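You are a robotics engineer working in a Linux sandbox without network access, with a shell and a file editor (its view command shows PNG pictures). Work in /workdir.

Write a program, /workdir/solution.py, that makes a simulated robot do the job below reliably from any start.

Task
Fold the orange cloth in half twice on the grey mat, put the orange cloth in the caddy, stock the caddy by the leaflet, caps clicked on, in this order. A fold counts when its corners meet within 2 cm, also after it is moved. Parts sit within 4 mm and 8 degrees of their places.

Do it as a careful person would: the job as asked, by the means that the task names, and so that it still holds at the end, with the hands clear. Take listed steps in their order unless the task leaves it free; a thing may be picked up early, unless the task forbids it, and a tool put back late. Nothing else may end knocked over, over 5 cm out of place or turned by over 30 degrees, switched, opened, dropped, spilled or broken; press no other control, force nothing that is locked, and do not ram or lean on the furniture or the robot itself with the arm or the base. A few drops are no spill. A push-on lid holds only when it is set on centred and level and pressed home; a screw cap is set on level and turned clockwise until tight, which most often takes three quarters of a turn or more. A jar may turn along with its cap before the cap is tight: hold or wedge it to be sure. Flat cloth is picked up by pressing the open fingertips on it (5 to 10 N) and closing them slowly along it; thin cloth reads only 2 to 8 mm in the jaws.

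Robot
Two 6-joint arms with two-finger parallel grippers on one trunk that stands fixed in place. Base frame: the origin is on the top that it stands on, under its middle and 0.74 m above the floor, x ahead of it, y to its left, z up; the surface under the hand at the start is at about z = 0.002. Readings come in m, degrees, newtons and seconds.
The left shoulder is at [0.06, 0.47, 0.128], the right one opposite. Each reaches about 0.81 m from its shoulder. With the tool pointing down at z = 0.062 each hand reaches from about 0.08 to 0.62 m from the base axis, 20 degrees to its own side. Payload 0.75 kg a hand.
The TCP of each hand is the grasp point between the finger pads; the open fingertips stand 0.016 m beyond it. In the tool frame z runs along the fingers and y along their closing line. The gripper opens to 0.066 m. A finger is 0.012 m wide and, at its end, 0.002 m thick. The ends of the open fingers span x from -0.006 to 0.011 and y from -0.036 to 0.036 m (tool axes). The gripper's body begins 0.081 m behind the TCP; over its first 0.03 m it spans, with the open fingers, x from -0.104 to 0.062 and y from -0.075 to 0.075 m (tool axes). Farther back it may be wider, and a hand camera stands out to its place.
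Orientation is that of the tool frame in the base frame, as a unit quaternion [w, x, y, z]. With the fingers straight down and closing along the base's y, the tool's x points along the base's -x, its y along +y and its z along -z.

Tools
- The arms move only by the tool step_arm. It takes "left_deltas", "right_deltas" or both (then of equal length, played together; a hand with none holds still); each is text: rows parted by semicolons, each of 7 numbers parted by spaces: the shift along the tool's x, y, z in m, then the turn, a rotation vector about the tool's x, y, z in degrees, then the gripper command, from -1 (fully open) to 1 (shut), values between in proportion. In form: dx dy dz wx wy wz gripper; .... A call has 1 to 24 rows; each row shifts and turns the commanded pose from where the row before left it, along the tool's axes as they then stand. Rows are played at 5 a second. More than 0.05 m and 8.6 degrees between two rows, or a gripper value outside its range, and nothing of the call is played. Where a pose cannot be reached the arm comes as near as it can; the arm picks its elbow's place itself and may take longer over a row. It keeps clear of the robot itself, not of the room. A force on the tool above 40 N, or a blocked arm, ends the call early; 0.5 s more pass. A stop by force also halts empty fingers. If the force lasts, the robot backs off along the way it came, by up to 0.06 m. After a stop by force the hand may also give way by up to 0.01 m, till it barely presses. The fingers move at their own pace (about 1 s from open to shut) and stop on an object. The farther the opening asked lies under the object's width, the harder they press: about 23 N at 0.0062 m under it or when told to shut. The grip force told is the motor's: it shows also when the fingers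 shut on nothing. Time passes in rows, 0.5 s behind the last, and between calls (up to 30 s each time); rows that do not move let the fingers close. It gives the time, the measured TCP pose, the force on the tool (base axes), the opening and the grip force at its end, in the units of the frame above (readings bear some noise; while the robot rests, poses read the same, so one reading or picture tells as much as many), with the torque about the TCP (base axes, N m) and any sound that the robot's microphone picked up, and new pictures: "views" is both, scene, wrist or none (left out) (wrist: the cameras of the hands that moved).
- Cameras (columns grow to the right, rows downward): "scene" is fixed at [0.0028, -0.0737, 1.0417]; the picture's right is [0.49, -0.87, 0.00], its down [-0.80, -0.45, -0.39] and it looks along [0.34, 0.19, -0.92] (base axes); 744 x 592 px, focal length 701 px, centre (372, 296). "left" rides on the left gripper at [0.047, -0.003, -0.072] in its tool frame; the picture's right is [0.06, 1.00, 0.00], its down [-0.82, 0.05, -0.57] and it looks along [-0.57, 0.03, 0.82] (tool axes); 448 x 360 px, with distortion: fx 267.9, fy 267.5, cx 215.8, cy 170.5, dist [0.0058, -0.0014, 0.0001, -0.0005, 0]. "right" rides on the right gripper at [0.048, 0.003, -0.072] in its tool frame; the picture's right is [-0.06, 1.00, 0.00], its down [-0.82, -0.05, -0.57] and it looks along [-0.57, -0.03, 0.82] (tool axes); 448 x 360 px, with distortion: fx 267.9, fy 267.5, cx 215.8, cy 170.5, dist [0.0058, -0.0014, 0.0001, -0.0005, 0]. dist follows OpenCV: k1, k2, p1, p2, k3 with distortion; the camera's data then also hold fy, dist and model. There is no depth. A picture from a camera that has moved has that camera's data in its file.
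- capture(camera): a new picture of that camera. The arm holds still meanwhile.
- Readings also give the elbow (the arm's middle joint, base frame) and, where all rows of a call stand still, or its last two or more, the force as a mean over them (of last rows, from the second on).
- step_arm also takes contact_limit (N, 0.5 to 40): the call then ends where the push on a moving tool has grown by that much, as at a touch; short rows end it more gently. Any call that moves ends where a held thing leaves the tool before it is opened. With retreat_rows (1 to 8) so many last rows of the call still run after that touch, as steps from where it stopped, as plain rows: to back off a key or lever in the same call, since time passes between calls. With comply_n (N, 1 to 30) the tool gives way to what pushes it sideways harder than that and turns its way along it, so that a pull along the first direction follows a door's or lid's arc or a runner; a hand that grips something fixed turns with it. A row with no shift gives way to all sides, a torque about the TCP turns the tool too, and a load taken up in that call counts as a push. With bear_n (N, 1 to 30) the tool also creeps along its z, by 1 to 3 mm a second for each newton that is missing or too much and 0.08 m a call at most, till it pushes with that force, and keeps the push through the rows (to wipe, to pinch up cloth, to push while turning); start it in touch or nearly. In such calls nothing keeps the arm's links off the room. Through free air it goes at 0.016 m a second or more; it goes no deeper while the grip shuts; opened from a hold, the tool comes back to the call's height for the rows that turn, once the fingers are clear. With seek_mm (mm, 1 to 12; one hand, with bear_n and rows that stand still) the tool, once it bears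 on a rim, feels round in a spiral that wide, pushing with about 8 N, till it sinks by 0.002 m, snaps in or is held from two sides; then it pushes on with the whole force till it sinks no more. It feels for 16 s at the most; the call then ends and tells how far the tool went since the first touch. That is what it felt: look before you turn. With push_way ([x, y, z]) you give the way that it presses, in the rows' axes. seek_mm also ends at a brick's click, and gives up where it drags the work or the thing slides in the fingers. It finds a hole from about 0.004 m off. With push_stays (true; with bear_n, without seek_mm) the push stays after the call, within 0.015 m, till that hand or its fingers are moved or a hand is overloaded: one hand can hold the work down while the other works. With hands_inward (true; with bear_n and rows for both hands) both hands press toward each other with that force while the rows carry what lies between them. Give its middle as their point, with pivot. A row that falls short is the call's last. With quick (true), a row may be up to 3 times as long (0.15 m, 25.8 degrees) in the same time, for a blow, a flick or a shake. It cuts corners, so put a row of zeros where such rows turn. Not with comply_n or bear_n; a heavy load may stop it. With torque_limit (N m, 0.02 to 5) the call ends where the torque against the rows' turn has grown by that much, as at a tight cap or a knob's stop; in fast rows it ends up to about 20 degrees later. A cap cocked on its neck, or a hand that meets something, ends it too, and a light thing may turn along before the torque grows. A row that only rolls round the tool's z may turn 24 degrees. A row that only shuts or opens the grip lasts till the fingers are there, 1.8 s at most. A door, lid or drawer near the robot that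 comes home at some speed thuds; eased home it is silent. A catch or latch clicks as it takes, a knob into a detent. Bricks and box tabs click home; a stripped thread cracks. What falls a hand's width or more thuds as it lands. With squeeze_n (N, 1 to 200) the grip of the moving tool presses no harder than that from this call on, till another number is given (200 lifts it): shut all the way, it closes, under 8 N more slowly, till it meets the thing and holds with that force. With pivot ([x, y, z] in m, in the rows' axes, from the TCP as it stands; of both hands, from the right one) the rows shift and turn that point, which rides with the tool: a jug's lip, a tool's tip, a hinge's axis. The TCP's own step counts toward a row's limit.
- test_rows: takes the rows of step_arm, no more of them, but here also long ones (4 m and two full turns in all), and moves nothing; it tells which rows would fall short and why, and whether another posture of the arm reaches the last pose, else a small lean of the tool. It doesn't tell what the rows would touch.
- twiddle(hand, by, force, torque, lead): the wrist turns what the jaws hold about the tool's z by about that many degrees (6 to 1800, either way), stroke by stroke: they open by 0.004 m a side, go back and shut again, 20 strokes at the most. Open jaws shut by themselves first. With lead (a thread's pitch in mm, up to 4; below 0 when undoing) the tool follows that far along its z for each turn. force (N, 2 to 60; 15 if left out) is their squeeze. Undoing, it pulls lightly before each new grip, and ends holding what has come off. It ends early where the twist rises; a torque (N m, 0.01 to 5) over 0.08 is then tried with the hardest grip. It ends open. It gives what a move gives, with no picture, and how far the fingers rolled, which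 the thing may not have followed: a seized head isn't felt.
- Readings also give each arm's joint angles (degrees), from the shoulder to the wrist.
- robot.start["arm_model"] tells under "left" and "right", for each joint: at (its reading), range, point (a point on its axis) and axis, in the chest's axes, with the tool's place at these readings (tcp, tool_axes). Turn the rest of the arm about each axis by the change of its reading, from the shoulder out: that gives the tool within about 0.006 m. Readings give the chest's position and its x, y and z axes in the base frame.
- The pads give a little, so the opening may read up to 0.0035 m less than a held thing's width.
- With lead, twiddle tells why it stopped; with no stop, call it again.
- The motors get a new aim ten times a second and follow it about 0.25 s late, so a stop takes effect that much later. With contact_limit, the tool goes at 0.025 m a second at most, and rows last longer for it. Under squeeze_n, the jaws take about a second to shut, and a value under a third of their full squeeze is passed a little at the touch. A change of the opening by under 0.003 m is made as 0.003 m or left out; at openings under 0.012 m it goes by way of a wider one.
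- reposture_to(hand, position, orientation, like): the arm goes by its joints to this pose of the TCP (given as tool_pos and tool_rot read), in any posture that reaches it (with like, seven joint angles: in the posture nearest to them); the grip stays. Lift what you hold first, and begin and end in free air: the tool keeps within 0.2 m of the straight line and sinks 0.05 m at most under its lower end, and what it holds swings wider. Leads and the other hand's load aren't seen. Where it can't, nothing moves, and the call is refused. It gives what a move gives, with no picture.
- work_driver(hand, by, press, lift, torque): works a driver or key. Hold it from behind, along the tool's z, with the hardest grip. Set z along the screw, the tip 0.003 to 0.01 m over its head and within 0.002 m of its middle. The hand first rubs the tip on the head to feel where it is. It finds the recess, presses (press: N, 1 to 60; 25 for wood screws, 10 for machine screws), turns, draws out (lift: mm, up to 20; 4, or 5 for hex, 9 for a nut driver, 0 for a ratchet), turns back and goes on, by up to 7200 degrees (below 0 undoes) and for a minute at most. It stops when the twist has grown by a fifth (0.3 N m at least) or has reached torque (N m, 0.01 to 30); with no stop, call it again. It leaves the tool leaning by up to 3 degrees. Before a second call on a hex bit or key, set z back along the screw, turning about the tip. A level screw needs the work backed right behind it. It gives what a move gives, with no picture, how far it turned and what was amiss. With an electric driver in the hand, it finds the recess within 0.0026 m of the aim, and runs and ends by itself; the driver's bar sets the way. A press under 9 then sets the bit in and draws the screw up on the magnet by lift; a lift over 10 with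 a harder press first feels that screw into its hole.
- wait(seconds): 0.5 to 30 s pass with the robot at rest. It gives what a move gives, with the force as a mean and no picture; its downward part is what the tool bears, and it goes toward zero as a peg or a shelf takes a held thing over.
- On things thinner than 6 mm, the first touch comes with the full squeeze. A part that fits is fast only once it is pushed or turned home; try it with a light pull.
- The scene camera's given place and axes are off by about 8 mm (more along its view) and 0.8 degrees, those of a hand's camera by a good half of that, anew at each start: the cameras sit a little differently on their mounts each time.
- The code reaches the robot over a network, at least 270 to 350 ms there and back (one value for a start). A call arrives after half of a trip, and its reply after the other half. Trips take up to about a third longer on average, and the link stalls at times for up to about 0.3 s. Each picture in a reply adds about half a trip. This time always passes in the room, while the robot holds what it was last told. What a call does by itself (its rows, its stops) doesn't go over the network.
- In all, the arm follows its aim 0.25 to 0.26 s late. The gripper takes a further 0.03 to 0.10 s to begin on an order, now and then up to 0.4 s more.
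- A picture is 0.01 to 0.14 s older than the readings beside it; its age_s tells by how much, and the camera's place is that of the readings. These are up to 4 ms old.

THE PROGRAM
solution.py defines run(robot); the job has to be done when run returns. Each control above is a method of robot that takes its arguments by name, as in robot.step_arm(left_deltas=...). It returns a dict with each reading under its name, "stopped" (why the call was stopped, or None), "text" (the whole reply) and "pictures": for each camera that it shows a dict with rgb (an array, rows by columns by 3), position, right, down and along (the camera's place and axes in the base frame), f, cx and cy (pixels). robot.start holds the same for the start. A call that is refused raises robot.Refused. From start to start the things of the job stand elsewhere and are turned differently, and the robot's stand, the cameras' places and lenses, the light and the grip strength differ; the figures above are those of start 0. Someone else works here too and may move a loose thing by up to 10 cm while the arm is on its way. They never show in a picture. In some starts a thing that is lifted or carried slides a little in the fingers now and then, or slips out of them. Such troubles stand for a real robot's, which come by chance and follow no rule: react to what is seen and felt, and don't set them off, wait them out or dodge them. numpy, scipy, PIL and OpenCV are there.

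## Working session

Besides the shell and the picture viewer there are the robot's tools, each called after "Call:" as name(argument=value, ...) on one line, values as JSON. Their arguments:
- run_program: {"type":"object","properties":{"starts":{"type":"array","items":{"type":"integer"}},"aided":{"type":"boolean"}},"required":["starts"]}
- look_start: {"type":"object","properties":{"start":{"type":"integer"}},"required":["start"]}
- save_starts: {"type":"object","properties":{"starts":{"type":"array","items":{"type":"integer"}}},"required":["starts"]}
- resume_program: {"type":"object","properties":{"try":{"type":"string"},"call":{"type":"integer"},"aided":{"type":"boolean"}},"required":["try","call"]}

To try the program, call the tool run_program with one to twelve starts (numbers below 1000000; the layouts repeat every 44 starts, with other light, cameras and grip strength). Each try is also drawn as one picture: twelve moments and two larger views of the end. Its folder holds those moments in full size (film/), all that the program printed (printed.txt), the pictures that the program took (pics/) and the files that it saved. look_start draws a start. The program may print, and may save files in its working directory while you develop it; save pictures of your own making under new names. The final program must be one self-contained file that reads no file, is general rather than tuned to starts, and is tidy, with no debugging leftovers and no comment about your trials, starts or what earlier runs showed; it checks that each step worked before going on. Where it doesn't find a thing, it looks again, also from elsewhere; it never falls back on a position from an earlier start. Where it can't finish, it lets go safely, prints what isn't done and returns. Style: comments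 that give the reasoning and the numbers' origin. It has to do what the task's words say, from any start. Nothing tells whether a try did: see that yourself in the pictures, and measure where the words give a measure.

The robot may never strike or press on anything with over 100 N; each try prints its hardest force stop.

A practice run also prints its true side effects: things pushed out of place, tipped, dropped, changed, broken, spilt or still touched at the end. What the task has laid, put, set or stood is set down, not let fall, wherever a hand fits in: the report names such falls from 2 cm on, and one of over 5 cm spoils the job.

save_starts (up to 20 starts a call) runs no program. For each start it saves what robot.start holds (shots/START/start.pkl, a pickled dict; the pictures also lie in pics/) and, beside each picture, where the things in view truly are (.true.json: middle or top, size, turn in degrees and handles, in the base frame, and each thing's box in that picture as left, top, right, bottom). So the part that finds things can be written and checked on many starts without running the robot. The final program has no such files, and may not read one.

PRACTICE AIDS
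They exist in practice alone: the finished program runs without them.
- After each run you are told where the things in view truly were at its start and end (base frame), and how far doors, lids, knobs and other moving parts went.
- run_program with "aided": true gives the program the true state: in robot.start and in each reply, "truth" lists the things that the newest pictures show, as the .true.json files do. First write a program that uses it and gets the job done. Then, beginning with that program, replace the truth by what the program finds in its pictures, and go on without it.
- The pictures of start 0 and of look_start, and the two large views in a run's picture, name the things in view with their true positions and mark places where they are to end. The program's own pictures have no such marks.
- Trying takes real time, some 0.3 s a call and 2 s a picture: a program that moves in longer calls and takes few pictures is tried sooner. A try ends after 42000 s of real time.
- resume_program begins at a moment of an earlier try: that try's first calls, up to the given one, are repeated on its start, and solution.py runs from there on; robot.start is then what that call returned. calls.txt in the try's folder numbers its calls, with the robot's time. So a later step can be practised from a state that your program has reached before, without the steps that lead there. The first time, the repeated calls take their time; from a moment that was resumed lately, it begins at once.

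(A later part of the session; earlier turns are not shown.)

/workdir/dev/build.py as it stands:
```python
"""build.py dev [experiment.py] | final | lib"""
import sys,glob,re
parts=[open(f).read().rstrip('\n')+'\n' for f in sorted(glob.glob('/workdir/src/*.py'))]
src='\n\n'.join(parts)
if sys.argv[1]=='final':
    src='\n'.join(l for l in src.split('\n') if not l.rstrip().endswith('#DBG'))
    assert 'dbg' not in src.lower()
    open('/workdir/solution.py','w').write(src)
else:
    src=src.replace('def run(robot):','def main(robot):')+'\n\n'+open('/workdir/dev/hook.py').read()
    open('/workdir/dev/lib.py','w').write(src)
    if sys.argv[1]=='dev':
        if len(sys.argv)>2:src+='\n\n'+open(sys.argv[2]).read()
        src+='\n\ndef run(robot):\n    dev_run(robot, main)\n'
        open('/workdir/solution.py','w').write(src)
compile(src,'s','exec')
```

```bash
cd /workdir && cat src/e_find.py; python dev/build.py lib && time python dev/t10.py "range(20)" 2>&1 | tail -22 | cut -c1-200
```

```text
# ---------------------------------------------------------------------------------------------
# Finding the parts
# ---------------------------------------------------------------------------------------------


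class Part:
    """A turned part. Its frame has the origin in the middle of its foot and z along its axis.

    profile: (height, radius) in mm, measured in side views, as far up as it has its own colour.
    grip: the height of the fingertips (mm) that hold it, and the squeeze (N).
    posts: (radius, height) in mm of the cylinders that enclose it.
    colour: the mask of its pixels in a view. contrast: an image that falls at its outline.
    marks: rings of a telling colour as (height, radius, degrees that they face up, colour).
    """

    def __init__(self, profile, posts, grip, colour, contrast, marks, plain_top=True):
        self.profile, self.posts = np.array(profile) * 1e-3, np.array(posts) * 1e-3
        self.colour, self.contrast, self.marks = colour, contrast, marks
        self.radius, self.height = self.posts.max(0)
        self.grip, self.squeeze = grip[0] * 1e-3, grip[1]
        self.middle = self.profile[:, 0].max() / 2
        self.points = np.array([toward(a) * r + UP * z for z, r in self.profile for a in range(0, 360, 12)])
        self.ring = np.arange(len(self.points)) // 30
        self.rings = len(profile) - (not plain_top)

    def outline(self, view, pose):
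        """Points along the outline as the view has it, with their tangents and outward ways."""
        points = pose[0] + self.points @ pose[1].T
        pixels = view.pixels(points)
        hull = cv2.convexHull(pixels.astype(np.float32), returnPoints=False).ravel()
        at, along = [np.zeros((0, 3))], [np.zeros((0, 3))]
        for a, b in zip(hull, np.roll(hull, -1)):
            lower, upper = sorted(self.ring[[a, b]])
            if upper - lower <= 1 and upper < self.rings:    # other sides of the hull bridge a hollow
                count = int(min(norm(pixels[b] - pixels[a]) / 4, 40)) + 1
                at.append(points[a] + np.outer((np.arange(count) + 0.5) / count, points[b] - points[a]))
                along.append(np.tile(unit(points[b] - points[a]), (count, 1)))
        at, along = np.vstack(at), np.vstack(along)
        return at, along, at - points.mean(0)

    def cover(self, view, pose):
        """The pixels that the part may take up."""
        mask = np.zeros(view.shape, np.uint8)
        for radius, height in self.posts:
            rims = np.array([toward(a) * radius + UP * z for z in (0, height) for a in range(0, 360, 30)])
            rims = pose[0] + rims @ pose[1].T
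            if view.depth(rims).min() > 0.02:
                cv2.fillConvexPoly(mask, cv2.convexHull(np.round(view.pixels(rims)).astype(np.int32)), 1)
        return mask > 0

    def fit(self, views, pose, spread, free, contrast=None, spans=(16, 12, 8, 5, 3, 3)):
        """Fit the pose to the outline. spread: how far it may be off along and about its own axes."""
        start, images = pose, [(contrast or self.contrast)(view) for view in views]
        axes = np.kron(np.eye(2), pose[1])
        for span in spans:
            H = axes / np.square(spread) @ axes.T
            g = H @ difference(pose, start)
            for view, image, unhidden in zip(views, images, free):
                at, along, outward = self.outline(view, pose)
                i, found, normal = view.find_edges(at, along, outward, image, span, 0.15, unhidden)
                slopes = view.slopes(at[i], normal)
                J = np.hstack([slopes * 1e-3, np.radians(np.cross(at[i] - pose[0], slopes))])
                miss = ((view.pixels(at[i]) - found) * normal).sum(1)
                weights = 1 / (max(1.0, span / 3) ** 2 + miss ** 2)
                H += J.T @ (J * weights[:, None])
                g += J.T @ (weights * miss)
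            pose = moved(pose, -np.linalg.solve(H, g))
        return pose

    def likeness(self, views, pose, free):
        """Two shares: how well the part's colour fills its outline and ends there, and its marks show."""
        hits, seen = np.zeros((2, 1 + len(self.marks)))
        round_it = np.array([toward(a) for a in range(0, 360, 20)]) @ pose[1].T
        for view, unhidden in zip(views, free):
            at, _, outward = self.outline(view, pose)
            inside, edge, mask = view.pixels(at - outward * 0.3), view.pixels(at), self.colour(view)
            outside = edge + unit(edge - inside) * np.maximum(4, norm(edge - inside) * 0.8)[:, None]
            shown = sample(unhidden, inside, 0, False) & sample(unhidden, outside, 0, False)
            hits[0] += np.sum(shown * (1.0 * sample(mask, inside, 0) - sample(mask, outside, 0))) / max(len(at), 1)
            seen[0] += shown.sum() / max(len(at), 1)
            for k, (z, radius, rise, colour) in enumerate(self.marks, 1):
                points = pose[0] + (pose[1][:, 2] * z + round_it * radius) * 1e-3
                facing = unit(round_it + pose[1][:, 2] * np.tan(np.radians(rise)))
                shown = (unit(view.at - points) * facing).sum(1) > 0.25
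                shown &= sample(unhidden, view.pixels(points), 0, False)
                hits[k] += np.mean(shown & sample(colour(view), view.pixels(points), 0))
                seen[k] += shown.mean()
        shares = hits / (seen + 0.05)
        return max(shares[0], 0), shares[1:].min()


def is_red(view):
    return (view.red > 0.8) & (view.red > -1.5 * view.blue)


def is_yellow(view):
    return (view.blue < -0.85) & (view.red > 0.05) & (view.red < 0.15 - 0.28 * view.blue)


def is_green(view):
    return (view.red < -0.05) & (view.blue < -0.2 + 0.15 * view.red) & ~view.teal()


def is_lime(view):
    return (view.red < 0.02) & (view.blue < -0.7) & (view.blue < 2 * view.red)


def is_blue(view):
    return (view.blue > 0.05) & (view.red < -0.2)


def is_white(view):
    return (view.blue > -0.33) & (np.abs(view.red) < 0.22) & (view.light > view.table_light - 0.5)


def is_dark(view):
    return (view.light < view.table_light - 0.7) & (np.abs(view.red - 0.2) < 0.4) & (view.blue > -0.5)


def is_black(view):
    return (view.light < view.table_light - 0.6) & (view.blue > -0.36) & (np.abs(view.red - 0.1) < 0.3)


# In the order of the search: the plainer parts are looked for where the striking ones are not.
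PARTS = {
    "blower": Part([(0, 20.5), (26, 21), (40, 23.2), (50, 23.3), (60, 20.8), (70, 16.5), (81, 6)],
                   [(23.5, 74), (10, 118)], (31, 10), is_red, lambda v: -v.tealness, [(55, 22, 15, is_red)]),
    "tube": Part([(0, 12.5), (67, 12.5), (77, 9.5)], [(12.5, 79)], (39, 200),
                 is_yellow, lambda v: v.tealness + v.warmth, [(45, 12.5, 0, is_yellow)], plain_top=False),
    "pot": Part([(0, 17), (36, 17), (44, 14.5)], [(17, 44)], (24, 200),
                is_green, lambda v: v.tealness, [(44, 7, 89, is_lime)]),
    "bottle": Part([(0, 15.8), (66, 15.8), (74, 11.5), (85, 9)], [(16, 74), (10, 96)], (40, 200),
                   lambda v: is_white(v) | is_blue(v), lambda v: -v.warmth,
                   [(52, 15.8, 0, is_blue), (72, 12.5, 30, is_white)]),
    "lid": Part([(0, 18), (15, 17.7)], [(18, 15)], (3.5, 200), is_green, lambda v: v.tealness, [(15, 11, 89, is_green)]),
    "blue cap": Part([(0, 12), (29, 11.7)], [(12, 29)], (7, 200), is_blue, lambda v: -v.warmth, [(29, 6, 89, is_blue)]),
    "black cap": Part([(0, 13), (17, 12.7)], [(13, 17)], (4, 200), is_dark, lambda v: -v.light, [(17, 7, 89, is_black)])}
STANDING = np.r_[15, 15, 0.3, 0.01, 0.01, 0.01]
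LIKE_ENOUGH = 0.3


def upright(foot):
    return np.asarray(foot, float), np.eye(3)


def covers(view, room, but=()):
    masks = [PARTS[name].cover(view, upright(foot)) for name, foot in room.parts().items() if name not in but]
    return np.any([np.zeros(view.shape, bool), *masks], 0)


def unhidden(view, room, name):
    """The pixels where no finger and no other known part can hide this one or pass for it."""
    return view.free & ~covers(view, room, (name,))


def find_part(room, name, views):
    """The foot of a part that stands on the table, or None."""
    part = PARTS[name]
    free = [unhidden(view, room, name) for view in views]
    height, radius, rise, telling = part.marks[0]
    guesses = []
    for view, shown in zip(views, free):
        for blob in blobs(grow(grow(telling(view) & shown, 2), -3), 15)[:10]:
            middle = view.on_plane(np.argwhere(blob).mean(0)[::-1], height * 1e-3)
            area = blob.sum() * (view.depth(middle) / view.focal[0]) ** 2
            if 0.2 * part.radius ** 2 < area < 3 * part.radius * (part.height + 2 * part.radius):
                # Of an upright wall only the half toward the camera shows.
                behind = unit(at_height(middle - view.at, 0)) * 0.7e-3 * radius * (rise == 0)
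                guesses.append(at_height(middle, 0) + behind)
    best = LIKE_ENOUGH, None
    for k, foot in enumerate(guesses):
        if room.on_table(foot) and all(norm(foot - earlier) > 0.006 for earlier in guesses[:k]):
            near = [i for i, view in enumerate(views) if view.sees((foot + UP * part.middle)[None])[0]]
            near_views, near_free = [views[i] for i in near], [free[i] for i in near]
            pose = part.fit(near_views, upright(foot), STANDING, near_free)
            likeness = np.prod(part.likeness(near_views, pose, near_free))
            if likeness > best[0]:
                best = likeness, at_height(pose[0], 0)
            dbg_like(name, foot, pose[0], likeness, len(near))  #DBG
    return best[1]
0 3s 2 84 [[216, 9], [493, -20]] [-6, 30, -15] 11/-34 4/-34 -3/-33 -7/-33 -16/-31 -15/-23 R 39/-3 | L [20, -45] [20, -45] [0, 0] [5, 0] R [-10, -15]
1 3s 2 84 [[216, 44], [493, 15]] [-6, 25, -15] 11/-34 4/-34 -3/-33 -7/-33 -8/-33 -8/-33 R 39/-3 | L [5, -45] [5, -45] [5, -45] [5, -30] R [-20, -15]
2 3s 2 84 [[216, 31], [493, 2]] [-6, 30, -10] 11/-34 4/-34 -3/-33 -7/-33 -8/-33 -8/-33 R 39/-3 | L [5, -45] [5, -45] [10, -15] [10, -15] R [-15, -15]
3 3s 2 84 [[216, 44], [493, 15]] [-6, 20, -15] 11/-34 4/-34 -3/-33 -7/-33 -8/-33 -8/-33 R 39/-3 | L [5, -45] [5, -45] [10, -15] [0, 0] R [-10, -30]
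4 3s 2 84 [[216, 44], [493, 15]] [-6, 20, -15] 11/-34 4/-34 -3/-33 -7/-33 -8/-33 -8/-33 R 39/-3 | L [5, -45] [5, -45] [5, -45] [5, -30] R [-20, -15]
5 3s 2 84 [[216, 9], [493, -20]] [-6, 30, -15] 11/-34 4/-34 -3/-33 -7/-33 -8/-33 -7/-25 R 39/-3 | L [20, -45] [20, -45] [5, -15] [5, -15] R [-10, -15]
6 3s 2 84 [[216, 44], [493, 15]] [-6, 20, -15] 11/-34 4/-34 -3/-33 -7/-33 -8/-33 -8/-33 R 39/-3 | L [5, -45] [5, -45] [5, -30] [15, -15] R [-20, -15]
7 3s 2 84 [[216, 9], [493, -20]] [-6, 30, -15] 11/-34 4/-34 -3/-33 -7/-33 -8/-33 -7/-25 R 39/-3 | L [20, -45] [20, -45] [5, -15] [0, -15] R [-10, -15]
8 3s 2 84 [[216, 44], [493, 15]] [-6, 25, -15] 11/-34 4/-34 -3/-33 -7/-33 -8/-33 -8/-33 R 39/-3 | L [5, -45] [5, -45] [5, -45] [5, -45] R [-20, -15]
9 3s 2 84 [[216, 44], [493, 15]] [-6, 20, -15] 11/-34 4/-34 -3/-33 -7/-33 -8/-33 -8/-33 R 39/-3 | L [5, -45] [5, -45] [5, -30] [15, -15] R [-20, -15]
10 3s 2 84 [[216, 44], [493, 15]] [-6, 20, -15] 11/-34 4/-34 -3/-33 -7/-33 -16/-31 -15/-23 R 39/-3 | L [5, -45] [5, -45] [10, 0] [10, 0] R [-15, -15]
11 3s 2 84 [[216, 44], [493, 15]] [-6, 20, -15] 11/-34 4/-34 -3/-33 -7/-33 -8/-33 -8/-33 R 39/-3 | L [5, -45] [5, -45] [5, -30] [5, -30] R [-20, -15]
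12 3s 2 84 [[216, 44], [493, 15]] [-6, 20, -15] 11/-34 4/-34 -3/-33 -7/-33 -8/-33 -8/-33 R 39/-3 | L [5, -45] [5, -45] [0, -30] [0, -30] R [-20, -15]
13 3s 2 84 [[216, 44], [493, 15]] [-6, 20, -15] 11/-34 4/-34 -3/-33 -7/-33 -8/-33 -8/-33 R 39/-3 | L [5, -45] [5, -45] [5, -45] [5, -45] R [-20, -15]
14 3s 3 84 [[216, -42], [493, -71]] [-6, 30, -15] 11/-34 4/-34 -3/-33 -7/-33 -8/-33 -7/-25 R 39/-3 | L [35, -45] [30, -45] [10, -15] [10, -15] R [-10, 0]
15 3s 2 84 [[216, 44], [493, 15]] [-6, 25, -15] 11/-34 4/-34 -3/-33 -7/-33 -8/-33 -8/-33 R 39/-3 | L [5, -45] [5, -45] [5, -30] [15, -15] R [-20, -15]
16 3s 2 84 [[216, 9], [493, -20]] [-6, 30, -15] 11/-34 4/-34 -3/-33 -7/-33 -8/-33 -7/-25 R 39/-3 | L [20, -45] [20, -45] [5, -15] [0, -15] R [-10, -15]
17 3s 2 84 [[216, 44], [493, 15]] [-6, 20, -15] 11/-34 4/-34 -3/-33 -7/-33 -8/-33 -8/-33 R 39/-3 | L [5, -45] [5, -45] [5, -30] [15, -15] R [-20, -15]
18 3s 2 84 [[216, 44], [493, 15]] [-6, 20, -15] 11/-34 4/-34 -3/-33 -7/-33 -8/-33 -8/-33 R 39/-3 | L [5, -45] [5, -45] [5, -45] [5, -45] R [-20, -15]
19 3s 2 84 [[216, 44], [493, 15]] [-6, 20, -15] 11/-34 4/-34 -3/-33 -7/-33 -8/-33 -8/-33 R 39/-3 | L [5, -45] [5, -45] [5, -45] [5, -30] R [-20, -15]
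real	0m58.681s
user	0m58.187s
sys	0m0.296s
```

```bash
cd /workdir && python dev/build.py dev && tail -30 solution.py | head -40 && cat dev/c.sh
```

```text
        REL['k']=[pairs[0][0],pairs[1][0],pairs[1][1],pairs[0][1]]
    c=c[REL['k']]
    if inward is not None:REL['o']=c[1:3].mean(0)
    o=REL['o'];dbg('rel',tag,(np.c_[(c-o)@u,(c-o)@v,c[:,2]]*1e3).round().astype(int).tolist())
def dbg_ends(arms,points,ways,tag):
    for p,way in zip(points,ways):
        R=tool_rot(way,0);cam=at_height(p,.13)-toward(way)*.045;pose=cam-R@[.047,0,-.072],R;arms.jaws['right']=FULL_OPENING
        if reachable('right',*pose):
            travel(arms,{'right':pose},look=True);dbg_snap(arms,tag);LOG[-1][1]['_end']=(tag,p,way)

def dbg_second(st,page):
    f=lambda R:'%d/%d'%(np.degrees(np.arcsin(R[0,2])),np.degrees(np.arcsin(R[1,2])))
    dbg('theta',st and [int(wrap(a)) for a in st['left'][1]],page and ' '.join(f(R) for _,R in page['left'])+' R '+f(page['right'][-1][1]))

MORE=[0]
def dbg_more(arms,tag,side='right'):
    if MORE[0]:
        if tag in('wall','o40','up'):dbg_rel(arms,tag)
        dbg_snap(arms,'m'+tag,side)
        if tag in('low','o40','up'):dbg_snap(arms,'m'+tag+'r','right')
def dbg_trail(arms):
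    if not MORE[0]:return
    arms.robot.capture(camera='scene');c=np.array(dbg_truth('orange cloth')['own_corners']);d=arms.tip('left')-c.mean(0);h=heading(d)
    c=c[REL['k']] if REL else c;f=(c[:2].mean(0)-c[2:].mean(0))@rot_z(h)
    dbg('pinch h%d m%d f%d,%d'%(h,1e3*norm(c[:,None]-c).max(),f[0]*1e3,f[1]*1e3))



def run(robot):
    dev_run(robot, main)
# c.sh run : one line per start
for d in /workdir/runs/$1*; do echo -n "${d##*_start}: "; grep -h '^sheet\|^## \(pair\|toss\|MISS\|GONE\|STOP\|GAP\)\|Trouble:\|Error' $d/dbg.txt | sed 's/^## //; s/^sheet \(.\)[a-z]* \([0-9.]*\) .*\] \(MIS \([0-9]*\)\)\? unseen.*/\1\2(\4)/; s/()//; s/\([a-z]\)0\./\1./; s/pair /P/' | cut -c1-60 | tr '\n' ' '; echo; done
```

Call:
run_program(starts=[44,45,46,47,48,49,50,51,52,55,58,59], aided=true)

```text
start 44: the program ran to its end; ended at 755 s after 309 calls; force stops 0; side effects: none; picture: runs/137_start44/film.png
truly, at the start (base frame, m): orange cloth middle [0.381, -0.173, 0.019], its own corners [[0.276, -0.209, 0.003], [0.348, -0.218, 0.003], [0.462, -0.253, 0.005], [0.412, -0.032, 0.004]], 42% lying open; grey mat top [0.375, -0.195, 0.002], turned -90.0 degrees; caddy top [0.446, 0.15, 0.004], turned -90.0 degrees; white spray bottle middle [0.246, 0.084, 0.048], turned -31.0 degrees; red air blower middle [0.496, 0.309, 0.059], turned -15.0 degrees; yellow swab tube middle [0.184, 0.092, 0.039], turned -4.0 degrees; green putty pot middle [0.306, 0.296, 0.022], turned 154.0 degrees; blue bottle cap middle [0.372, 0.416, 0.015], turned -125.0 degrees; black tube cap middle [0.277, 0.429, 0.009], turned 158.0 degrees; green pot lid middle [0.203, 0.375, 0.008], turned 68.0 degrees; teal cleaning caddy middle [0.415, 0.15, 0.017], turned -90.0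 degrees; leaflet middle [0.644, 0.235, 0.133], turned -90.0 degrees
truly, at the end (base frame, m): orange cloth middle [0.44, 0.177, 0.009], its own corners [[0.371, 0.111, 0.01], [0.38, 0.11, 0.01], [0.371, 0.116, 0.005], [0.372, 0.115, 0.007]], 25% lying open; grey mat top [0.375, -0.195, 0.002], turned -90.0 degrees; red air blower middle [0.319, 0.17, 0.063], turned -45.0 degrees; yellow swab tube middle [0.321, 0.122, 0.043], turned -5.0 degrees; green putty pot middle [0.321, 0.08, 0.026], turned 32.0 degrees; black tube cap middle [0.321, 0.122, 0.081], turned 85.0 degrees; green pot lid middle [0.321, 0.08, 0.048], turned 27.0 degrees; red data lead middle [0.233, -0.503, 0.002]; yellow data lead middle [0.33, -0.503, 0.002]; red data plug middle [0.257, -0.595, 0.004], turned 90.0 degrees; yellow data plug middle [0.306, -0.595, 0.004], turned 90.0 degrees; blue data lead middle [0.427, -0.503, 0.002]; red data plug middle [0.209, -0.595, 0.004], turned 90.0 degrees; yellow data plug middle [0.354, -0.595, 0.004], turned 90.0 degrees; blue data plug middle [0.403, -0.595, 0.004], turned 90.0 degrees; teal cleaning caddy middle [0.415, 0.15, 0.017], turned -90.0 degrees

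start 45: the program ran to its end; ended at 657 s after 278 calls; force stops 0; side effects: none; picture: runs/137_start45/film.png
truly, at the start (base frame, m): orange cloth middle [0.406, -0.093, 0.021], its own corners [[0.305, -0.051, 0.013], [0.358, -0.102, 0.003], [0.484, -0.205, 0.005], [0.478, 0.008, 0.005]], 36% lying open; caddy top [0.422, 0.25, 0.005], turned 178.0 degrees; white spray bottle middle [0.216, 0.284, 0.048], turned -82.0 degrees; red air blower middle [0.239, 0.215, 0.059], turned -22.0 degrees; yellow swab tube middle [0.275, 0.441, 0.039], turned 132.0 degrees; green putty pot middle [0.213, 0.407, 0.022], turned -35.0 degrees; blue bottle cap middle [0.427, 0.448, 0.015], turned 16.0 degrees; black tube cap middle [0.36, 0.459, 0.009], turned 120.0 degrees; green pot lid middle [0.258, 0.507, 0.008], turned -57.0 degrees; blue data plug middle [0.403, -0.445, 0.004], turned 90.0 degrees; yellow data plug middle [0.354, -0.445, 0.004], turned 90.0 degrees; blue data plug middle [0.451, -0.445, 0.004], turned 90.0 degrees; yellow data plug middle [0.306, -0.445, 0.004], turned 90.0 degrees; blue data lead middle [0.427, -0.353, 0.002]; yellow data lead middle [0.33, -0.353, 0.002]; red data plug middle [0.257, -0.445, 0.004], turned 90.0 degrees
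truly, at the end (base frame, m): orange cloth middle [0.43, 0.265, 0.009], its own corners [[0.377, 0.188, 0.009], [0.372, 0.19, 0.009], [0.379, 0.192, 0.015], [0.382, 0.186, 0.007]], 26% lying open; grey mat top [0.375, -0.045, 0.002], turned -90.0 degrees; caddy top [0.421, 0.249, 0.005], turned 178.0 degrees; white spray bottle middle [0.493, 0.374, 0.052], turned -72.0 degrees; red air blower middle [0.444, 0.375, 0.063], turned 18.0 degrees; yellow swab tube middle [0.396, 0.377, 0.043], turned 132.0 degrees; green putty pot middle [0.353, 0.376, 0.026], turned -21.0 degrees; blue bottle cap middle [0.493, 0.374, 0.091], turned 91.0 degrees; black tube cap middle [0.396, 0.377, 0.081], turned 47.0 degrees; green pot lid middle [0.353, 0.377, 0.048], turned -66.0 degrees; red data plug middle [0.257, -0.445, 0.004], turned 90.0 degrees; yellow data plug middle [0.306, -0.445, 0.004], turned 90.0 degrees; red data plug middle [0.209, -0.445, 0.004], turned 90.0 degrees; yellow data plug middle [0.354, -0.445, 0.004], turned 90.0 degrees; red data lead middle [0.233, -0.353, 0.002]; yellow data lead middle [0.33, -0.353, 0.002]

start 46: the program ran to its end; ended at 843 s after 349 calls; force stops 0; side effects: none; picture: runs/137_start46/film.png
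truly, at the start (base frame, m): orange cloth middle [0.379, -0.15, 0.021], its own corners [[0.29, -0.101, 0.022], [0.33, -0.17, 0.003], [0.401, -0.257, 0.003], [0.48, -0.06, 0.021]], 28% lying open; grey mat top [0.375, -0.145, 0.002], turned -90.0 degrees; caddy top [0.424, 0.152, 0.005], turned -180.0 degrees; white spray bottle middle [0.282, 0.415, 0.048], turned -4.0 degrees; red air blower middle [0.268, 0.318, 0.059], turned -8.0 degrees; yellow swab tube middle [0.219, 0.145, 0.039], turned -26.0 degrees; green putty pot middle [0.115, 0.179, 0.022], turned -58.0 degrees; blue bottle cap middle [0.449, 0.357, 0.015], turned -175.0 degrees; black tube cap middle [0.487, 0.46, 0.009], turned 41.0 degrees; green pot lid middle [0.197, 0.28, 0.008], turned 8.0 degrees; teal cleaning caddy middle [0.424, 0.183, 0.018], turned -180.0 degrees; leaflet middle [0.643, 0.285, 0.133], turned -90.0 degrees
truly, at the end (base frame, m): orange cloth middle [0.418, 0.171, 0.009], its own corners [[0.36, 0.096, 0.014], [0.36, 0.101, 0.018], [0.365, 0.099, 0.018], [0.364, 0.095, 0.012]], 26% lying open; grey mat top [0.375, -0.145, 0.002], turned -90.0 degrees; caddy top [0.422, 0.154, 0.005], turned -179.0 degrees; white spray bottle middle [0.49, 0.281, 0.052], turned -35.0 degrees; red air blower middle [0.438, 0.281, 0.063], turned 12.0 degrees; yellow swab tube middle [0.391, 0.279, 0.043], turned 39.0 degrees; green putty pot middle [0.349, 0.276, 0.026], turned 16.0 degrees; blue bottle cap middle [0.49, 0.281, 0.091], turned 84.0 degrees; black tube cap middle [0.391, 0.279, 0.081], turned 76.0 degrees; green pot lid middle [0.349, 0.277, 0.048], turned 60.0 degrees; yellow data lead middle [0.33, -0.453, 0.002]; red data lead middle [0.233, -0.453, 0.002]; yellow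 data plug middle [0.306, -0.545, 0.004], turned 90.0 degrees; red data plug middle [0.257, -0.545, 0.004], turned 90.0 degrees; yellow data plug middle [0.354, -0.545, 0.004], turned 90.0 degrees; red data plug middle [0.209, -0.545, 0.004], turned 90.0 degrees

start 47: the program ran to its end; ended at 772 s after 327 calls; force stops 0; side effects: none; picture: runs/137_start47/film.png
truly, at the start (base frame, m): orange cloth middle [0.403, -0.126, 0.019], its own corners [[0.294, -0.099, 0.003], [0.356, -0.157, 0.003], [0.468, -0.224, 0.005], [0.468, -0.012, 0.004]], 37% lying open; grey mat top [0.375, -0.145, 0.002], turned -90.0 degrees; caddy top [0.446, 0.2, 0.004], turned -90.0 degrees; white spray bottle middle [0.4, 0.433, 0.048], turned 146.0 degrees; red air blower middle [0.142, 0.165, 0.059], turned -32.0 degrees; yellow swab tube middle [0.227, 0.153, 0.039], turned -153.0 degrees; green putty pot middle [0.025, 0.302, 0.022], turned -145.0 degrees; blue bottle cap middle [0.314, 0.337, 0.015], turned 52.0 degrees; black tube cap middle [0.206, 0.402, 0.009], turned -45.0 degrees; green pot lid middle [0.246, 0.295, 0.008], turned -62.0 degrees; teal cleaning caddy middle [0.415, 0.2, 0.017], turned -90.0 degrees; leaflet middle [0.644, 0.285, 0.133], turned -90.0 degrees
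truly, at the end (base frame, m): orange cloth middle [0.446, 0.215, 0.008], its own corners [[0.394, 0.139, 0.006], [0.391, 0.141, 0.011], [0.388, 0.141, 0.013], [0.4, 0.139, 0.005]], 26% lying open; grey mat top [0.375, -0.145, 0.002], turned -90.0 degrees; caddy top [0.446, 0.2, 0.004], turned -90.0 degrees; white spray bottle middle [0.321, 0.272, 0.052], turned 117.0 degrees; red air blower middle [0.32, 0.219, 0.063], turned -30.0 degrees; yellow swab tube middle [0.321, 0.171, 0.043], turned 3.0 degrees; green putty pot middle [0.322, 0.128, 0.026], turned -106.0 degrees; blue bottle cap middle [0.321, 0.272, 0.091], turned 30.0 degrees; black tube cap middle [0.321, 0.171, 0.081], turned -108.0 degrees; green pot lid middle [0.322, 0.128, 0.048], turned 23.0 degrees; red data lead middle [0.233, -0.453, 0.002]; yellow data lead middle [0.33, -0.453, 0.002]; red data plug middle [0.257, -0.545, 0.004], turned 90.0 degrees; yellow data plug middle [0.306, -0.545, 0.004], turned 90.0 degrees; yellow data plug middle [0.354, -0.545, 0.004], turned 90.0 degrees; blue data lead middle [0.427, -0.453, 0.002]

start 48: the program ran to its end; ended at 1345 s after 425 calls; force stops 0; side effects: none; picture: runs/137_start48/film.png
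truly, at the start (base frame, m): orange cloth middle [0.421, -0.167, 0.018], its own corners [[0.313, -0.2, 0.003], [0.39, -0.211, 0.003], [0.505, -0.234, 0.003], [0.436, -0.023, 0.004]], 40% lying open; caddy top [0.446, 0.2, 0.004], turned -90.0 degrees; white spray bottle middle [0.431, 0.341, 0.048], turned -5.0 degrees; red air blower middle [0.281, 0.462, 0.059], turned -89.0 degrees; yellow swab tube middle [0.182, 0.332, 0.039], turned 141.0 degrees; green putty pot middle [0.23, 0.213, 0.022], turned 122.0 degrees; blue bottle cap middle [0.486, 0.443, 0.015], turned 138.0 degrees; black tube cap middle [0.367, 0.422, 0.009], turned -102.0 degrees; green pot lid middle [0.192, 0.132, 0.008], turned 8.0 degrees; teal cleaning caddy middle [0.415, 0.2, 0.017], turned -90.0 degrees; leaflet middle [0.644, 0.285, 0.133], turned -90.0 degrees
truly, at the end (base frame, m): orange cloth middle [0.353, -0.132, 0.003], its own corners [[0.495, -0.266, 0.004], [0.464, -0.009, 0.004], [0.214, 0.005, 0.003], [0.217, -0.274, 0.003]], 99% lying open; grey mat top [0.375, -0.145, 0.002], turned -90.0 degrees; caddy top [0.446, 0.2, 0.004], turned -90.0 degrees; white spray bottle middle [0.431, 0.341, 0.048], turned -5.0 degrees; red air blower middle [0.281, 0.462, 0.059], turned -89.0 degrees; yellow swab tube middle [0.182, 0.332, 0.039], turned 141.0 degrees; green putty pot middle [0.23, 0.213, 0.022], turned 122.0 degrees; blue bottle cap middle [0.486, 0.443, 0.015], turned 138.0 degrees; black tube cap middle [0.367, 0.422, 0.009], turned -102.0 degrees; green pot lid middle [0.192, 0.132, 0.008], turned 8.0 degrees; red data lead middle [0.233, -0.453, 0.002]; yellow data lead middle [0.33, -0.453, 0.002]; red data plug middle [0.257, -0.545, 0.004], turned 90.0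 degrees; yellow data plug middle [0.306, -0.545, 0.004], turned 90.0 degrees; red data plug middle [0.209, -0.545, 0.004], turned 90.0 degrees; yellow data plug middle [0.354, -0.545, 0.004], turned 90.0 degrees
Not done: cloth, bottle, blue cap, blower, tube, black cap, pot, lid (the cloth could not be spread).

start 49: the program ran to its end; ended at 853 s after 366 calls; force stops 0; side effects: none; picture: runs/137_start49/film.png
truly, at the start (base frame, m): orange cloth middle [0.409, -0.186, 0.019], its own corners [[0.304, -0.223, 0.003], [0.385, -0.245, 0.003], [0.477, -0.261, 0.003], [0.405, -0.045, 0.004]], 36% lying open; grey mat top [0.375, -0.195, 0.002], turned -90.0 degrees; caddy top [0.446, 0.15, 0.004], turned -90.0 degrees; white spray bottle middle [0.244, 0.242, 0.048], turned 36.0 degrees; red air blower middle [0.126, 0.255, 0.059], turned 9.0 degrees; yellow swab tube middle [0.368, 0.372, 0.039], turned 106.0 degrees; green putty pot middle [0.124, -0.021, 0.022], turned -134.0 degrees; blue bottle cap middle [0.388, 0.309, 0.015], turned 91.0 degrees; black tube cap middle [0.239, 0.339, 0.009], turned 135.0 degrees; green pot lid middle [0.335, 0.313, 0.008], turned 176.0 degrees; teal cleaning caddy middle [0.415, 0.15, 0.017], turned -90.0 degrees; leaflet middle [0.644, 0.235, 0.133], turned -90.0 degrees
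truly, at the end (base frame, m): orange cloth middle [0.446, 0.166, 0.009], its own corners [[0.378, 0.098, 0.007], [0.394, 0.094, 0.01], [0.389, 0.096, 0.005], [0.393, 0.094, 0.008]], 26% lying open; grey mat top [0.375, -0.195, 0.002], turned -90.0 degrees; caddy top [0.446, 0.149, 0.004], turned -90.0 degrees; white spray bottle middle [0.323, 0.22, 0.052], turned 41.0 degrees; red air blower middle [0.321, 0.168, 0.063], turned 33.0 degrees; yellow swab tube middle [0.321, 0.12, 0.043], turned -153.0 degrees; green putty pot middle [0.321, 0.078, 0.026], turned 152.0 degrees; blue bottle cap middle [0.323, 0.22, 0.091], turned 85.0 degrees; black tube cap middle [0.321, 0.12, 0.081], turned 85.0 degrees; green pot lid middle [0.321, 0.078, 0.048], turned 155.0 degrees; red data lead middle [0.233, -0.503, 0.002]; yellow data lead middle [0.33, -0.503, 0.002]; yellow data plug middle [0.306, -0.595, 0.004], turned 90.0 degrees; blue data lead middle [0.427, -0.503, 0.002]; yellow data plug middle [0.354, -0.595, 0.004], turned 90.0 degrees; blue data plug middle [0.403, -0.595, 0.004], turned 90.0 degrees

start 50: the program ran to its end; ended at 1361 s after 531 calls; force stops 0; side effects: none; picture: runs/137_start50/film.png
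truly, at the start (base frame, m): orange cloth middle [0.42, -0.181, 0.022], its own corners [[0.317, -0.161, 0.005], [0.371, -0.217, 0.003], [0.516, -0.263, 0.003], [0.473, -0.078, 0.012]], 29% lying open; grey mat top [0.375, -0.145, 0.002], turned -90.0 degrees; caddy top [0.446, 0.2, 0.004], turned -90.0 degrees; white spray bottle middle [0.336, 0.458, 0.048], turned -20.0 degrees; red air blower middle [0.099, 0.003, 0.059], turned 16.0 degrees; yellow swab tube middle [0.244, 0.17, 0.039], turned -6.0 degrees; green putty pot middle [0.26, 0.397, 0.022], turned -80.0 degrees; blue bottle cap middle [0.395, 0.348, 0.015], turned -147.0 degrees; black tube cap middle [0.32, 0.375, 0.009], turned 156.0 degrees; green pot lid middle [0.157, 0.254, 0.008], turned 107.0 degrees; blue data lead middle [0.427, -0.453, 0.002]; blue data plug middle [0.403, -0.545, 0.004], turned 90.0 degrees; yellow data lead middle [0.33, -0.453, 0.002]; yellow data plug middle [0.354, -0.545, 0.004], turned 90.0 degrees; blue data plug middle [0.451, -0.545, 0.004], turned 90.0 degrees; teal cleaning caddy middle [0.415, 0.2, 0.017], turned -90.0 degrees
truly, at the end (base frame, m): orange cloth middle [0.45, 0.217, 0.009], its own corners [[0.407, 0.137, 0.013], [0.407, 0.137, 0.005], [0.404, 0.141, 0.028], [0.417, 0.146, 0.012]], 26% lying open; grey mat top [0.375, -0.145, 0.002], turned -90.0 degrees; caddy top [0.444, 0.203, 0.004], turned -90.0 degrees; white spray bottle middle [0.318, 0.276, 0.052], turned -57.0 degrees; red air blower middle [0.319, 0.225, 0.063], turned -2.0 degrees; yellow swab tube middle [0.32, 0.175, 0.043], turned -179.0 degrees; green putty pot middle [0.318, 0.132, 0.026], turned -124.0 degrees; blue bottle cap middle [0.318, 0.275, 0.091], turned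 -107.0 degrees; black tube cap middle [0.32, 0.175, 0.081], turned 125.0 degrees; green pot lid middle [0.318, 0.132, 0.048], turned 91.0 degrees; yellow data lead middle [0.33, -0.453, 0.002]; red data lead middle [0.233, -0.453, 0.002]; yellow data plug middle [0.306, -0.545, 0.004], turned 90.0 degrees; yellow data plug middle [0.354, -0.545, 0.004], turned 90.0 degrees; blue data lead middle [0.427, -0.453, 0.002]; blue data plug middle [0.403, -0.545, 0.004], turned 90.0 degrees

start 51: the program ran to its end; ended at 665 s after 233 calls; force stops 0; side effects: none; picture: runs/137_start51/film.png
truly, at the start (base frame, m): orange cloth middle [0.429, -0.136, 0.02], its own corners [[0.321, -0.098, 0.007], [0.382, -0.161, 0.003], [0.506, -0.222, 0.003], [0.495, -0.025, 0.004]], 34% lying open; grey mat top [0.375, -0.195, 0.002], turned -90.0 degrees; caddy top [0.446, 0.15, 0.004], turned -90.0 degrees; white spray bottle middle [0.32, 0.346, 0.048], turned 127.0 degrees; red air blower middle [0.127, 0.036, 0.059], turned -154.0 degrees; yellow swab tube middle [0.129, 0.275, 0.039], turned 77.0 degrees; green putty pot middle [0.221, 0.163, 0.022], turned 175.0 degrees; blue bottle cap middle [0.509, 0.346, 0.015], turned 110.0 degrees; black tube cap middle [0.422, 0.383, 0.009], turned -136.0 degrees; green pot lid middle [0.205, 0.223, 0.008], turned -173.0 degrees; teal cleaning caddy middle [0.415, 0.15, 0.017], turned -90.0 degrees; leaflet middle [0.644, 0.235, 0.133], turned -90.0 degrees
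truly, at the end (base frame, m): orange cloth middle [0.443, 0.167, 0.009], its own corners [[0.387, 0.094, 0.012], [0.396, 0.091, 0.013], [0.386, 0.093, 0.008], [0.397, 0.104, 0.007]], 25% lying open; grey mat top [0.375, -0.195, 0.002], turned -90.0 degrees; caddy top [0.446, 0.15, 0.004], turned -90.0 degrees; white spray bottle middle [0.32, 0.346, 0.048], turned 127.0 degrees; red air blower middle [0.127, 0.036, 0.059], turned -154.0 degrees; yellow swab tube middle [0.129, 0.275, 0.039], turned 77.0 degrees; green putty pot middle [0.221, 0.163, 0.022], turned 175.0 degrees; blue bottle cap middle [0.509, 0.346, 0.015], turned 110.0 degrees; black tube cap middle [0.422, 0.383, 0.009], turned -136.0 degrees; green pot lid middle [0.205, 0.223, 0.008], turned -173.0 degrees; teal cleaning caddy middle [0.415, 0.15, 0.017], turned -90.0 degrees; leaflet middle [0.644, 0.235, 0.133], turned -90.0 degrees; red data lead middle [0.233, -0.503, 0.002]; yellow data lead middle [0.33, -0.503, 0.002]; yellow data plug middle [0.306, -0.595, 0.004], turned 90.0 degrees; blue data lead middle [0.427, -0.503, 0.002]
ValueError: not enough values to unpack (expected 2, got 0)

start 52: the program ran to its end; ended at 839 s after 331 calls; force stops 0; side effects: none; picture: runs/137_start52/film.png
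truly, at the start (base frame, m): orange cloth middle [0.424, -0.127, 0.02], its own corners [[0.327, -0.078, 0.004], [0.379, -0.15, 0.003], [0.483, -0.235, 0.007], [0.49, -0.014, 0.004]], 37% lying open; caddy top [0.446, 0.25, 0.004], turned -90.0 degrees; white spray bottle middle [0.117, 0.15, 0.048], turned 85.0 degrees; red air blower middle [0.337, 0.418, 0.059], turned -103.0 degrees; yellow swab tube middle [0.229, 0.344, 0.039], turned -78.0 degrees; green putty pot middle [0.199, 0.255, 0.022], turned 10.0 degrees; blue bottle cap middle [0.461, 0.497, 0.015], turned -143.0 degrees; black tube cap middle [0.469, 0.409, 0.009], turned 55.0 degrees; green pot lid middle [0.038, 0.28, 0.008], turned 52.0 degrees; blue data plug middle [0.403, -0.495, 0.004], turned 90.0 degrees; yellow data plug middle [0.354, -0.495, 0.004], turned 90.0 degrees; blue data plug middle [0.451, -0.495, 0.004], turned 90.0 degrees; blue data lead middle [0.427, -0.403, 0.002]; yellow data plug middle [0.306, -0.495, 0.004], turned 90.0 degrees; yellow data lead middle [0.33, -0.403, 0.002]; red data lead middle [0.233, -0.403, 0.002]
truly, at the end (base frame, m): orange cloth middle [0.452, 0.263, 0.008], its own corners [[0.402, 0.181, 0.006], [0.411, 0.189, 0.016], [0.411, 0.185, 0.005], [0.41, 0.188, 0.009]], 27% lying open; grey mat top [0.375, -0.095, 0.002], turned -90.0 degrees; caddy top [0.446, 0.249, 0.004], turned -90.0 degrees; white spray bottle middle [0.321, 0.318, 0.052], turned 136.0 degrees; red air blower middle [0.32, 0.268, 0.063], turned -100.0 degrees; yellow swab tube middle [0.321, 0.22, 0.043], turned 15.0 degrees; green putty pot middle [0.322, 0.177, 0.026], turned 8.0 degrees; blue bottle cap middle [0.321, 0.318, 0.091], turned 18.0 degrees; black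 tube cap middle [0.321, 0.22, 0.081], turned 28.0 degrees; green pot lid middle [0.322, 0.177, 0.048], turned 72.0 degrees; red data plug middle [0.257, -0.495, 0.004], turned 90.0 degrees; yellow data plug middle [0.306, -0.495, 0.004], turned 90.0 degrees; red data lead middle [0.233, -0.403, 0.002]; yellow data lead middle [0.33, -0.403, 0.002]; yellow data plug middle [0.354, -0.495, 0.004], turned 90.0 degrees; teal cleaning caddy middle [0.415, 0.249, 0.017], turned -90.0 degrees

start 55: the program ran to its end; ended at 925 s after 306 calls; force stops 0; side effects: none; picture: runs/137_start55/film.png
truly, at the start (base frame, m): orange cloth middle [0.409, -0.131, 0.02], its own corners [[0.308, -0.095, 0.003], [0.364, -0.155, 0.003], [0.497, -0.216, 0.004], [0.466, -0.018, 0.004]], 35% lying open; grey mat top [0.375, -0.145, 0.002], turned -90.0 degrees; caddy top [0.446, 0.2, 0.004], turned -90.0 degrees; white spray bottle middle [0.214, 0.332, 0.048], turned -147.0 degrees; red air blower middle [0.145, 0.156, 0.059], turned -89.0 degrees; yellow swab tube middle [0.223, 0.4, 0.039], turned -37.0 degrees; green putty pot middle [0.228, 0.173, 0.022], turned 97.0 degrees; blue bottle cap middle [0.42, 0.369, 0.015], turned -100.0 degrees; black tube cap middle [0.226, 0.266, 0.009], turned -104.0 degrees; green pot lid middle [0.219, 0.099, 0.008], turned 111.0 degrees; teal cleaning caddy middle [0.415, 0.2, 0.017], turned -90.0 degrees; leaflet middle [0.644, 0.285, 0.133], turned -90.0 degrees
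truly, at the end (base frame, m): orange cloth middle [0.446, 0.216, 0.009], its own corners [[0.393, 0.14, 0.014], [0.403, 0.145, 0.014], [0.388, 0.142, 0.005], [0.391, 0.143, 0.012]], 25% lying open; grey mat top [0.375, -0.145, 0.002], turned -90.0 degrees; caddy top [0.446, 0.2, 0.004], turned -90.0 degrees; white spray bottle middle [0.214, 0.332, 0.048], turned -147.0 degrees; red air blower middle [0.145, 0.156, 0.059], turned -89.0 degrees; yellow swab tube middle [0.223, 0.4, 0.039], turned -37.0 degrees; green putty pot middle [0.228, 0.173, 0.022], turned 97.0 degrees; blue bottle cap middle [0.42, 0.369, 0.015], turned -100.0 degrees; black tube cap middle [0.226, 0.266, 0.009], turned -104.0 degrees; green pot lid middle [0.219, 0.099, 0.008], turned 111.0 degrees; yellow data lead middle [0.33, -0.453, 0.002]; red data lead middle [0.233, -0.453, 0.002]; yellow data plug middle [0.306, -0.545, 0.004], turned 90.0 degrees; yellow data plug middle [0.354, -0.545, 0.004], turned 90.0 degrees; blue data lead middle [0.427, -0.453, 0.002]; blue data plug middle [0.403, -0.545, 0.004], turned 90.0 degrees
Not done: bottle, blue cap, blower, tube, black cap, pot, lid (the bottle is not in its place).

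start 58: the program ran to its end; ended at 2649 s after 926 calls; force stops 0; side effects: none; picture: runs/137_start58/film.png
truly, at the start (base frame, m): orange cloth middle [0.43, -0.206, 0.019], its own corners [[0.321, -0.177, 0.003], [0.379, -0.245, 0.003], [0.508, -0.305, 0.003], [0.496, -0.087, 0.004]], 39% lying open; grey mat top [0.375, -0.145, 0.002], turned -90.0 degrees; caddy top [0.391, 0.095, 0.006], turned 175.0 degrees; white spray bottle middle [0.225, 0.374, 0.048], turned 158.0 degrees; red air blower middle [0.207, 0.256, 0.059], turned -168.0 degrees; yellow swab tube middle [0.145, 0.233, 0.039], turned -52.0 degrees; green putty pot middle [0.122, 0.07, 0.022], turned -161.0 degrees; blue bottle cap middle [0.506, 0.376, 0.015], turned -136.0 degrees; black tube cap middle [0.437, 0.395, 0.009], turned -132.0 degrees; green pot lid middle [0.277, 0.302, 0.008], turned -104.0 degrees; teal cleaning caddy middle [0.394, 0.126, 0.018], turned 175.0 degrees; leaflet middle [0.644, 0.285, 0.133], turned -90.0 degrees
truly, at the end (base frame, m): orange cloth middle [0.299, -0.134, 0.008], its own corners [[0.217, -0.193, 0.013], [0.228, -0.192, 0.015], [0.225, -0.181, 0.003], [0.225, -0.179, 0.008]], 27% lying open; grey mat top [0.375, -0.145, 0.002], turned -90.0 degrees; caddy top [0.391, 0.095, 0.006], turned 175.0 degrees; white spray bottle middle [0.225, 0.374, 0.048], turned 158.0 degrees; red air blower middle [0.207, 0.256, 0.059], turned -168.0 degrees; yellow swab tube middle [0.145, 0.233, 0.039], turned -52.0 degrees; green putty pot middle [0.122, 0.07, 0.022], turned -161.0 degrees; blue bottle cap middle [0.506, 0.376, 0.015], turned -136.0 degrees; black tube cap middle [0.437, 0.395, 0.009], turned -132.0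 degrees; green pot lid middle [0.277, 0.302, 0.008], turned -104.0 degrees; red data lead middle [0.233, -0.453, 0.002]; yellow data lead middle [0.33, -0.453, 0.002]; red data plug middle [0.257, -0.545, 0.004], turned 90.0 degrees; yellow data plug middle [0.306, -0.545, 0.004], turned 90.0 degrees; yellow data plug middle [0.354, -0.545, 0.004], turned 90.0 degrees; blue data lead middle [0.427, -0.453, 0.002]
Not done: cloth, bottle, blue cap, blower, tube, black cap, pot, lid (the cloth does not lie as it should).

start 59: the program ran to its end; ended at 863 s after 337 calls; force stops 0; side effects: none; picture: runs/137_start59/film.png
truly, at the start (base frame, m): orange cloth middle [0.406, -0.023, 0.017], its own corners [[0.298, -0.047, 0.003], [0.38, -0.063, 0.003], [0.497, -0.08, 0.004], [0.396, 0.115, 0.004]], 40% lying open; grey mat top [0.375, -0.095, 0.002], turned -90.0 degrees; caddy top [0.446, 0.25, 0.004], turned -90.0 degrees; white spray bottle middle [0.094, 0.263, 0.048], turned -79.0 degrees; red air blower middle [0.191, 0.324, 0.059], turned -44.0 degrees; yellow swab tube middle [0.229, 0.169, 0.039], turned 135.0 degrees; green putty pot middle [0.135, -0.003, 0.022], turned -4.0 degrees; blue bottle cap middle [0.415, 0.391, 0.015], turned -177.0 degrees; black tube cap middle [0.197, 0.395, 0.009], turned -121.0 degrees; green pot lid middle [0.218, 0.48, 0.008], turned 146.0 degrees; blue data plug middle [0.403, -0.495, 0.004], turned 90.0 degrees; yellow data plug middle [0.354, -0.495, 0.004], turned 90.0 degrees; blue data plug middle [0.451, -0.495, 0.004], turned 90.0 degrees; blue data lead middle [0.427, -0.403, 0.002]; yellow data plug middle [0.306, -0.495, 0.004], turned 90.0 degrees; yellow data lead middle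 [0.33, -0.403, 0.002]
truly, at the end (base frame, m): orange cloth middle [0.456, 0.266, 0.009], its own corners [[0.408, 0.188, 0.008], [0.406, 0.189, 0.008], [0.409, 0.19, 0.005], [0.407, 0.192, 0.006]], 25% lying open; grey mat top [0.375, -0.095, 0.002], turned -90.0 degrees; caddy top [0.446, 0.25, 0.004], turned -90.0 degrees; white spray bottle middle [0.32, 0.321, 0.052], turned -26.0 degrees; red air blower middle [0.32, 0.27, 0.063], turned -44.0 degrees; yellow swab tube middle [0.322, 0.221, 0.043], turned -78.0 degrees; green putty pot middle [0.322, 0.18, 0.026], turned -23.0 degrees; blue bottle cap middle [0.32, 0.321, 0.091], turned -111.0 degrees; black tube cap middle [0.322, 0.221, 0.081], turned -176.0 degrees; green pot lid middle [0.322, 0.18, 0.048], turned 63.0 degrees; red data plug middle [0.257, -0.495, 0.004], turned 90.0 degrees; yellow data plug middle [0.306, -0.495, 0.004], turned 90.0 degrees; red data lead middle [0.233, -0.403, 0.002]; yellow data lead middle [0.33, -0.403, 0.002]; yellow data plug middle [0.354, -0.495, 0.004], turned 90.0 degrees; teal cleaning caddy middle [0.415, 0.25, 0.017], turned -90.0 degrees
```

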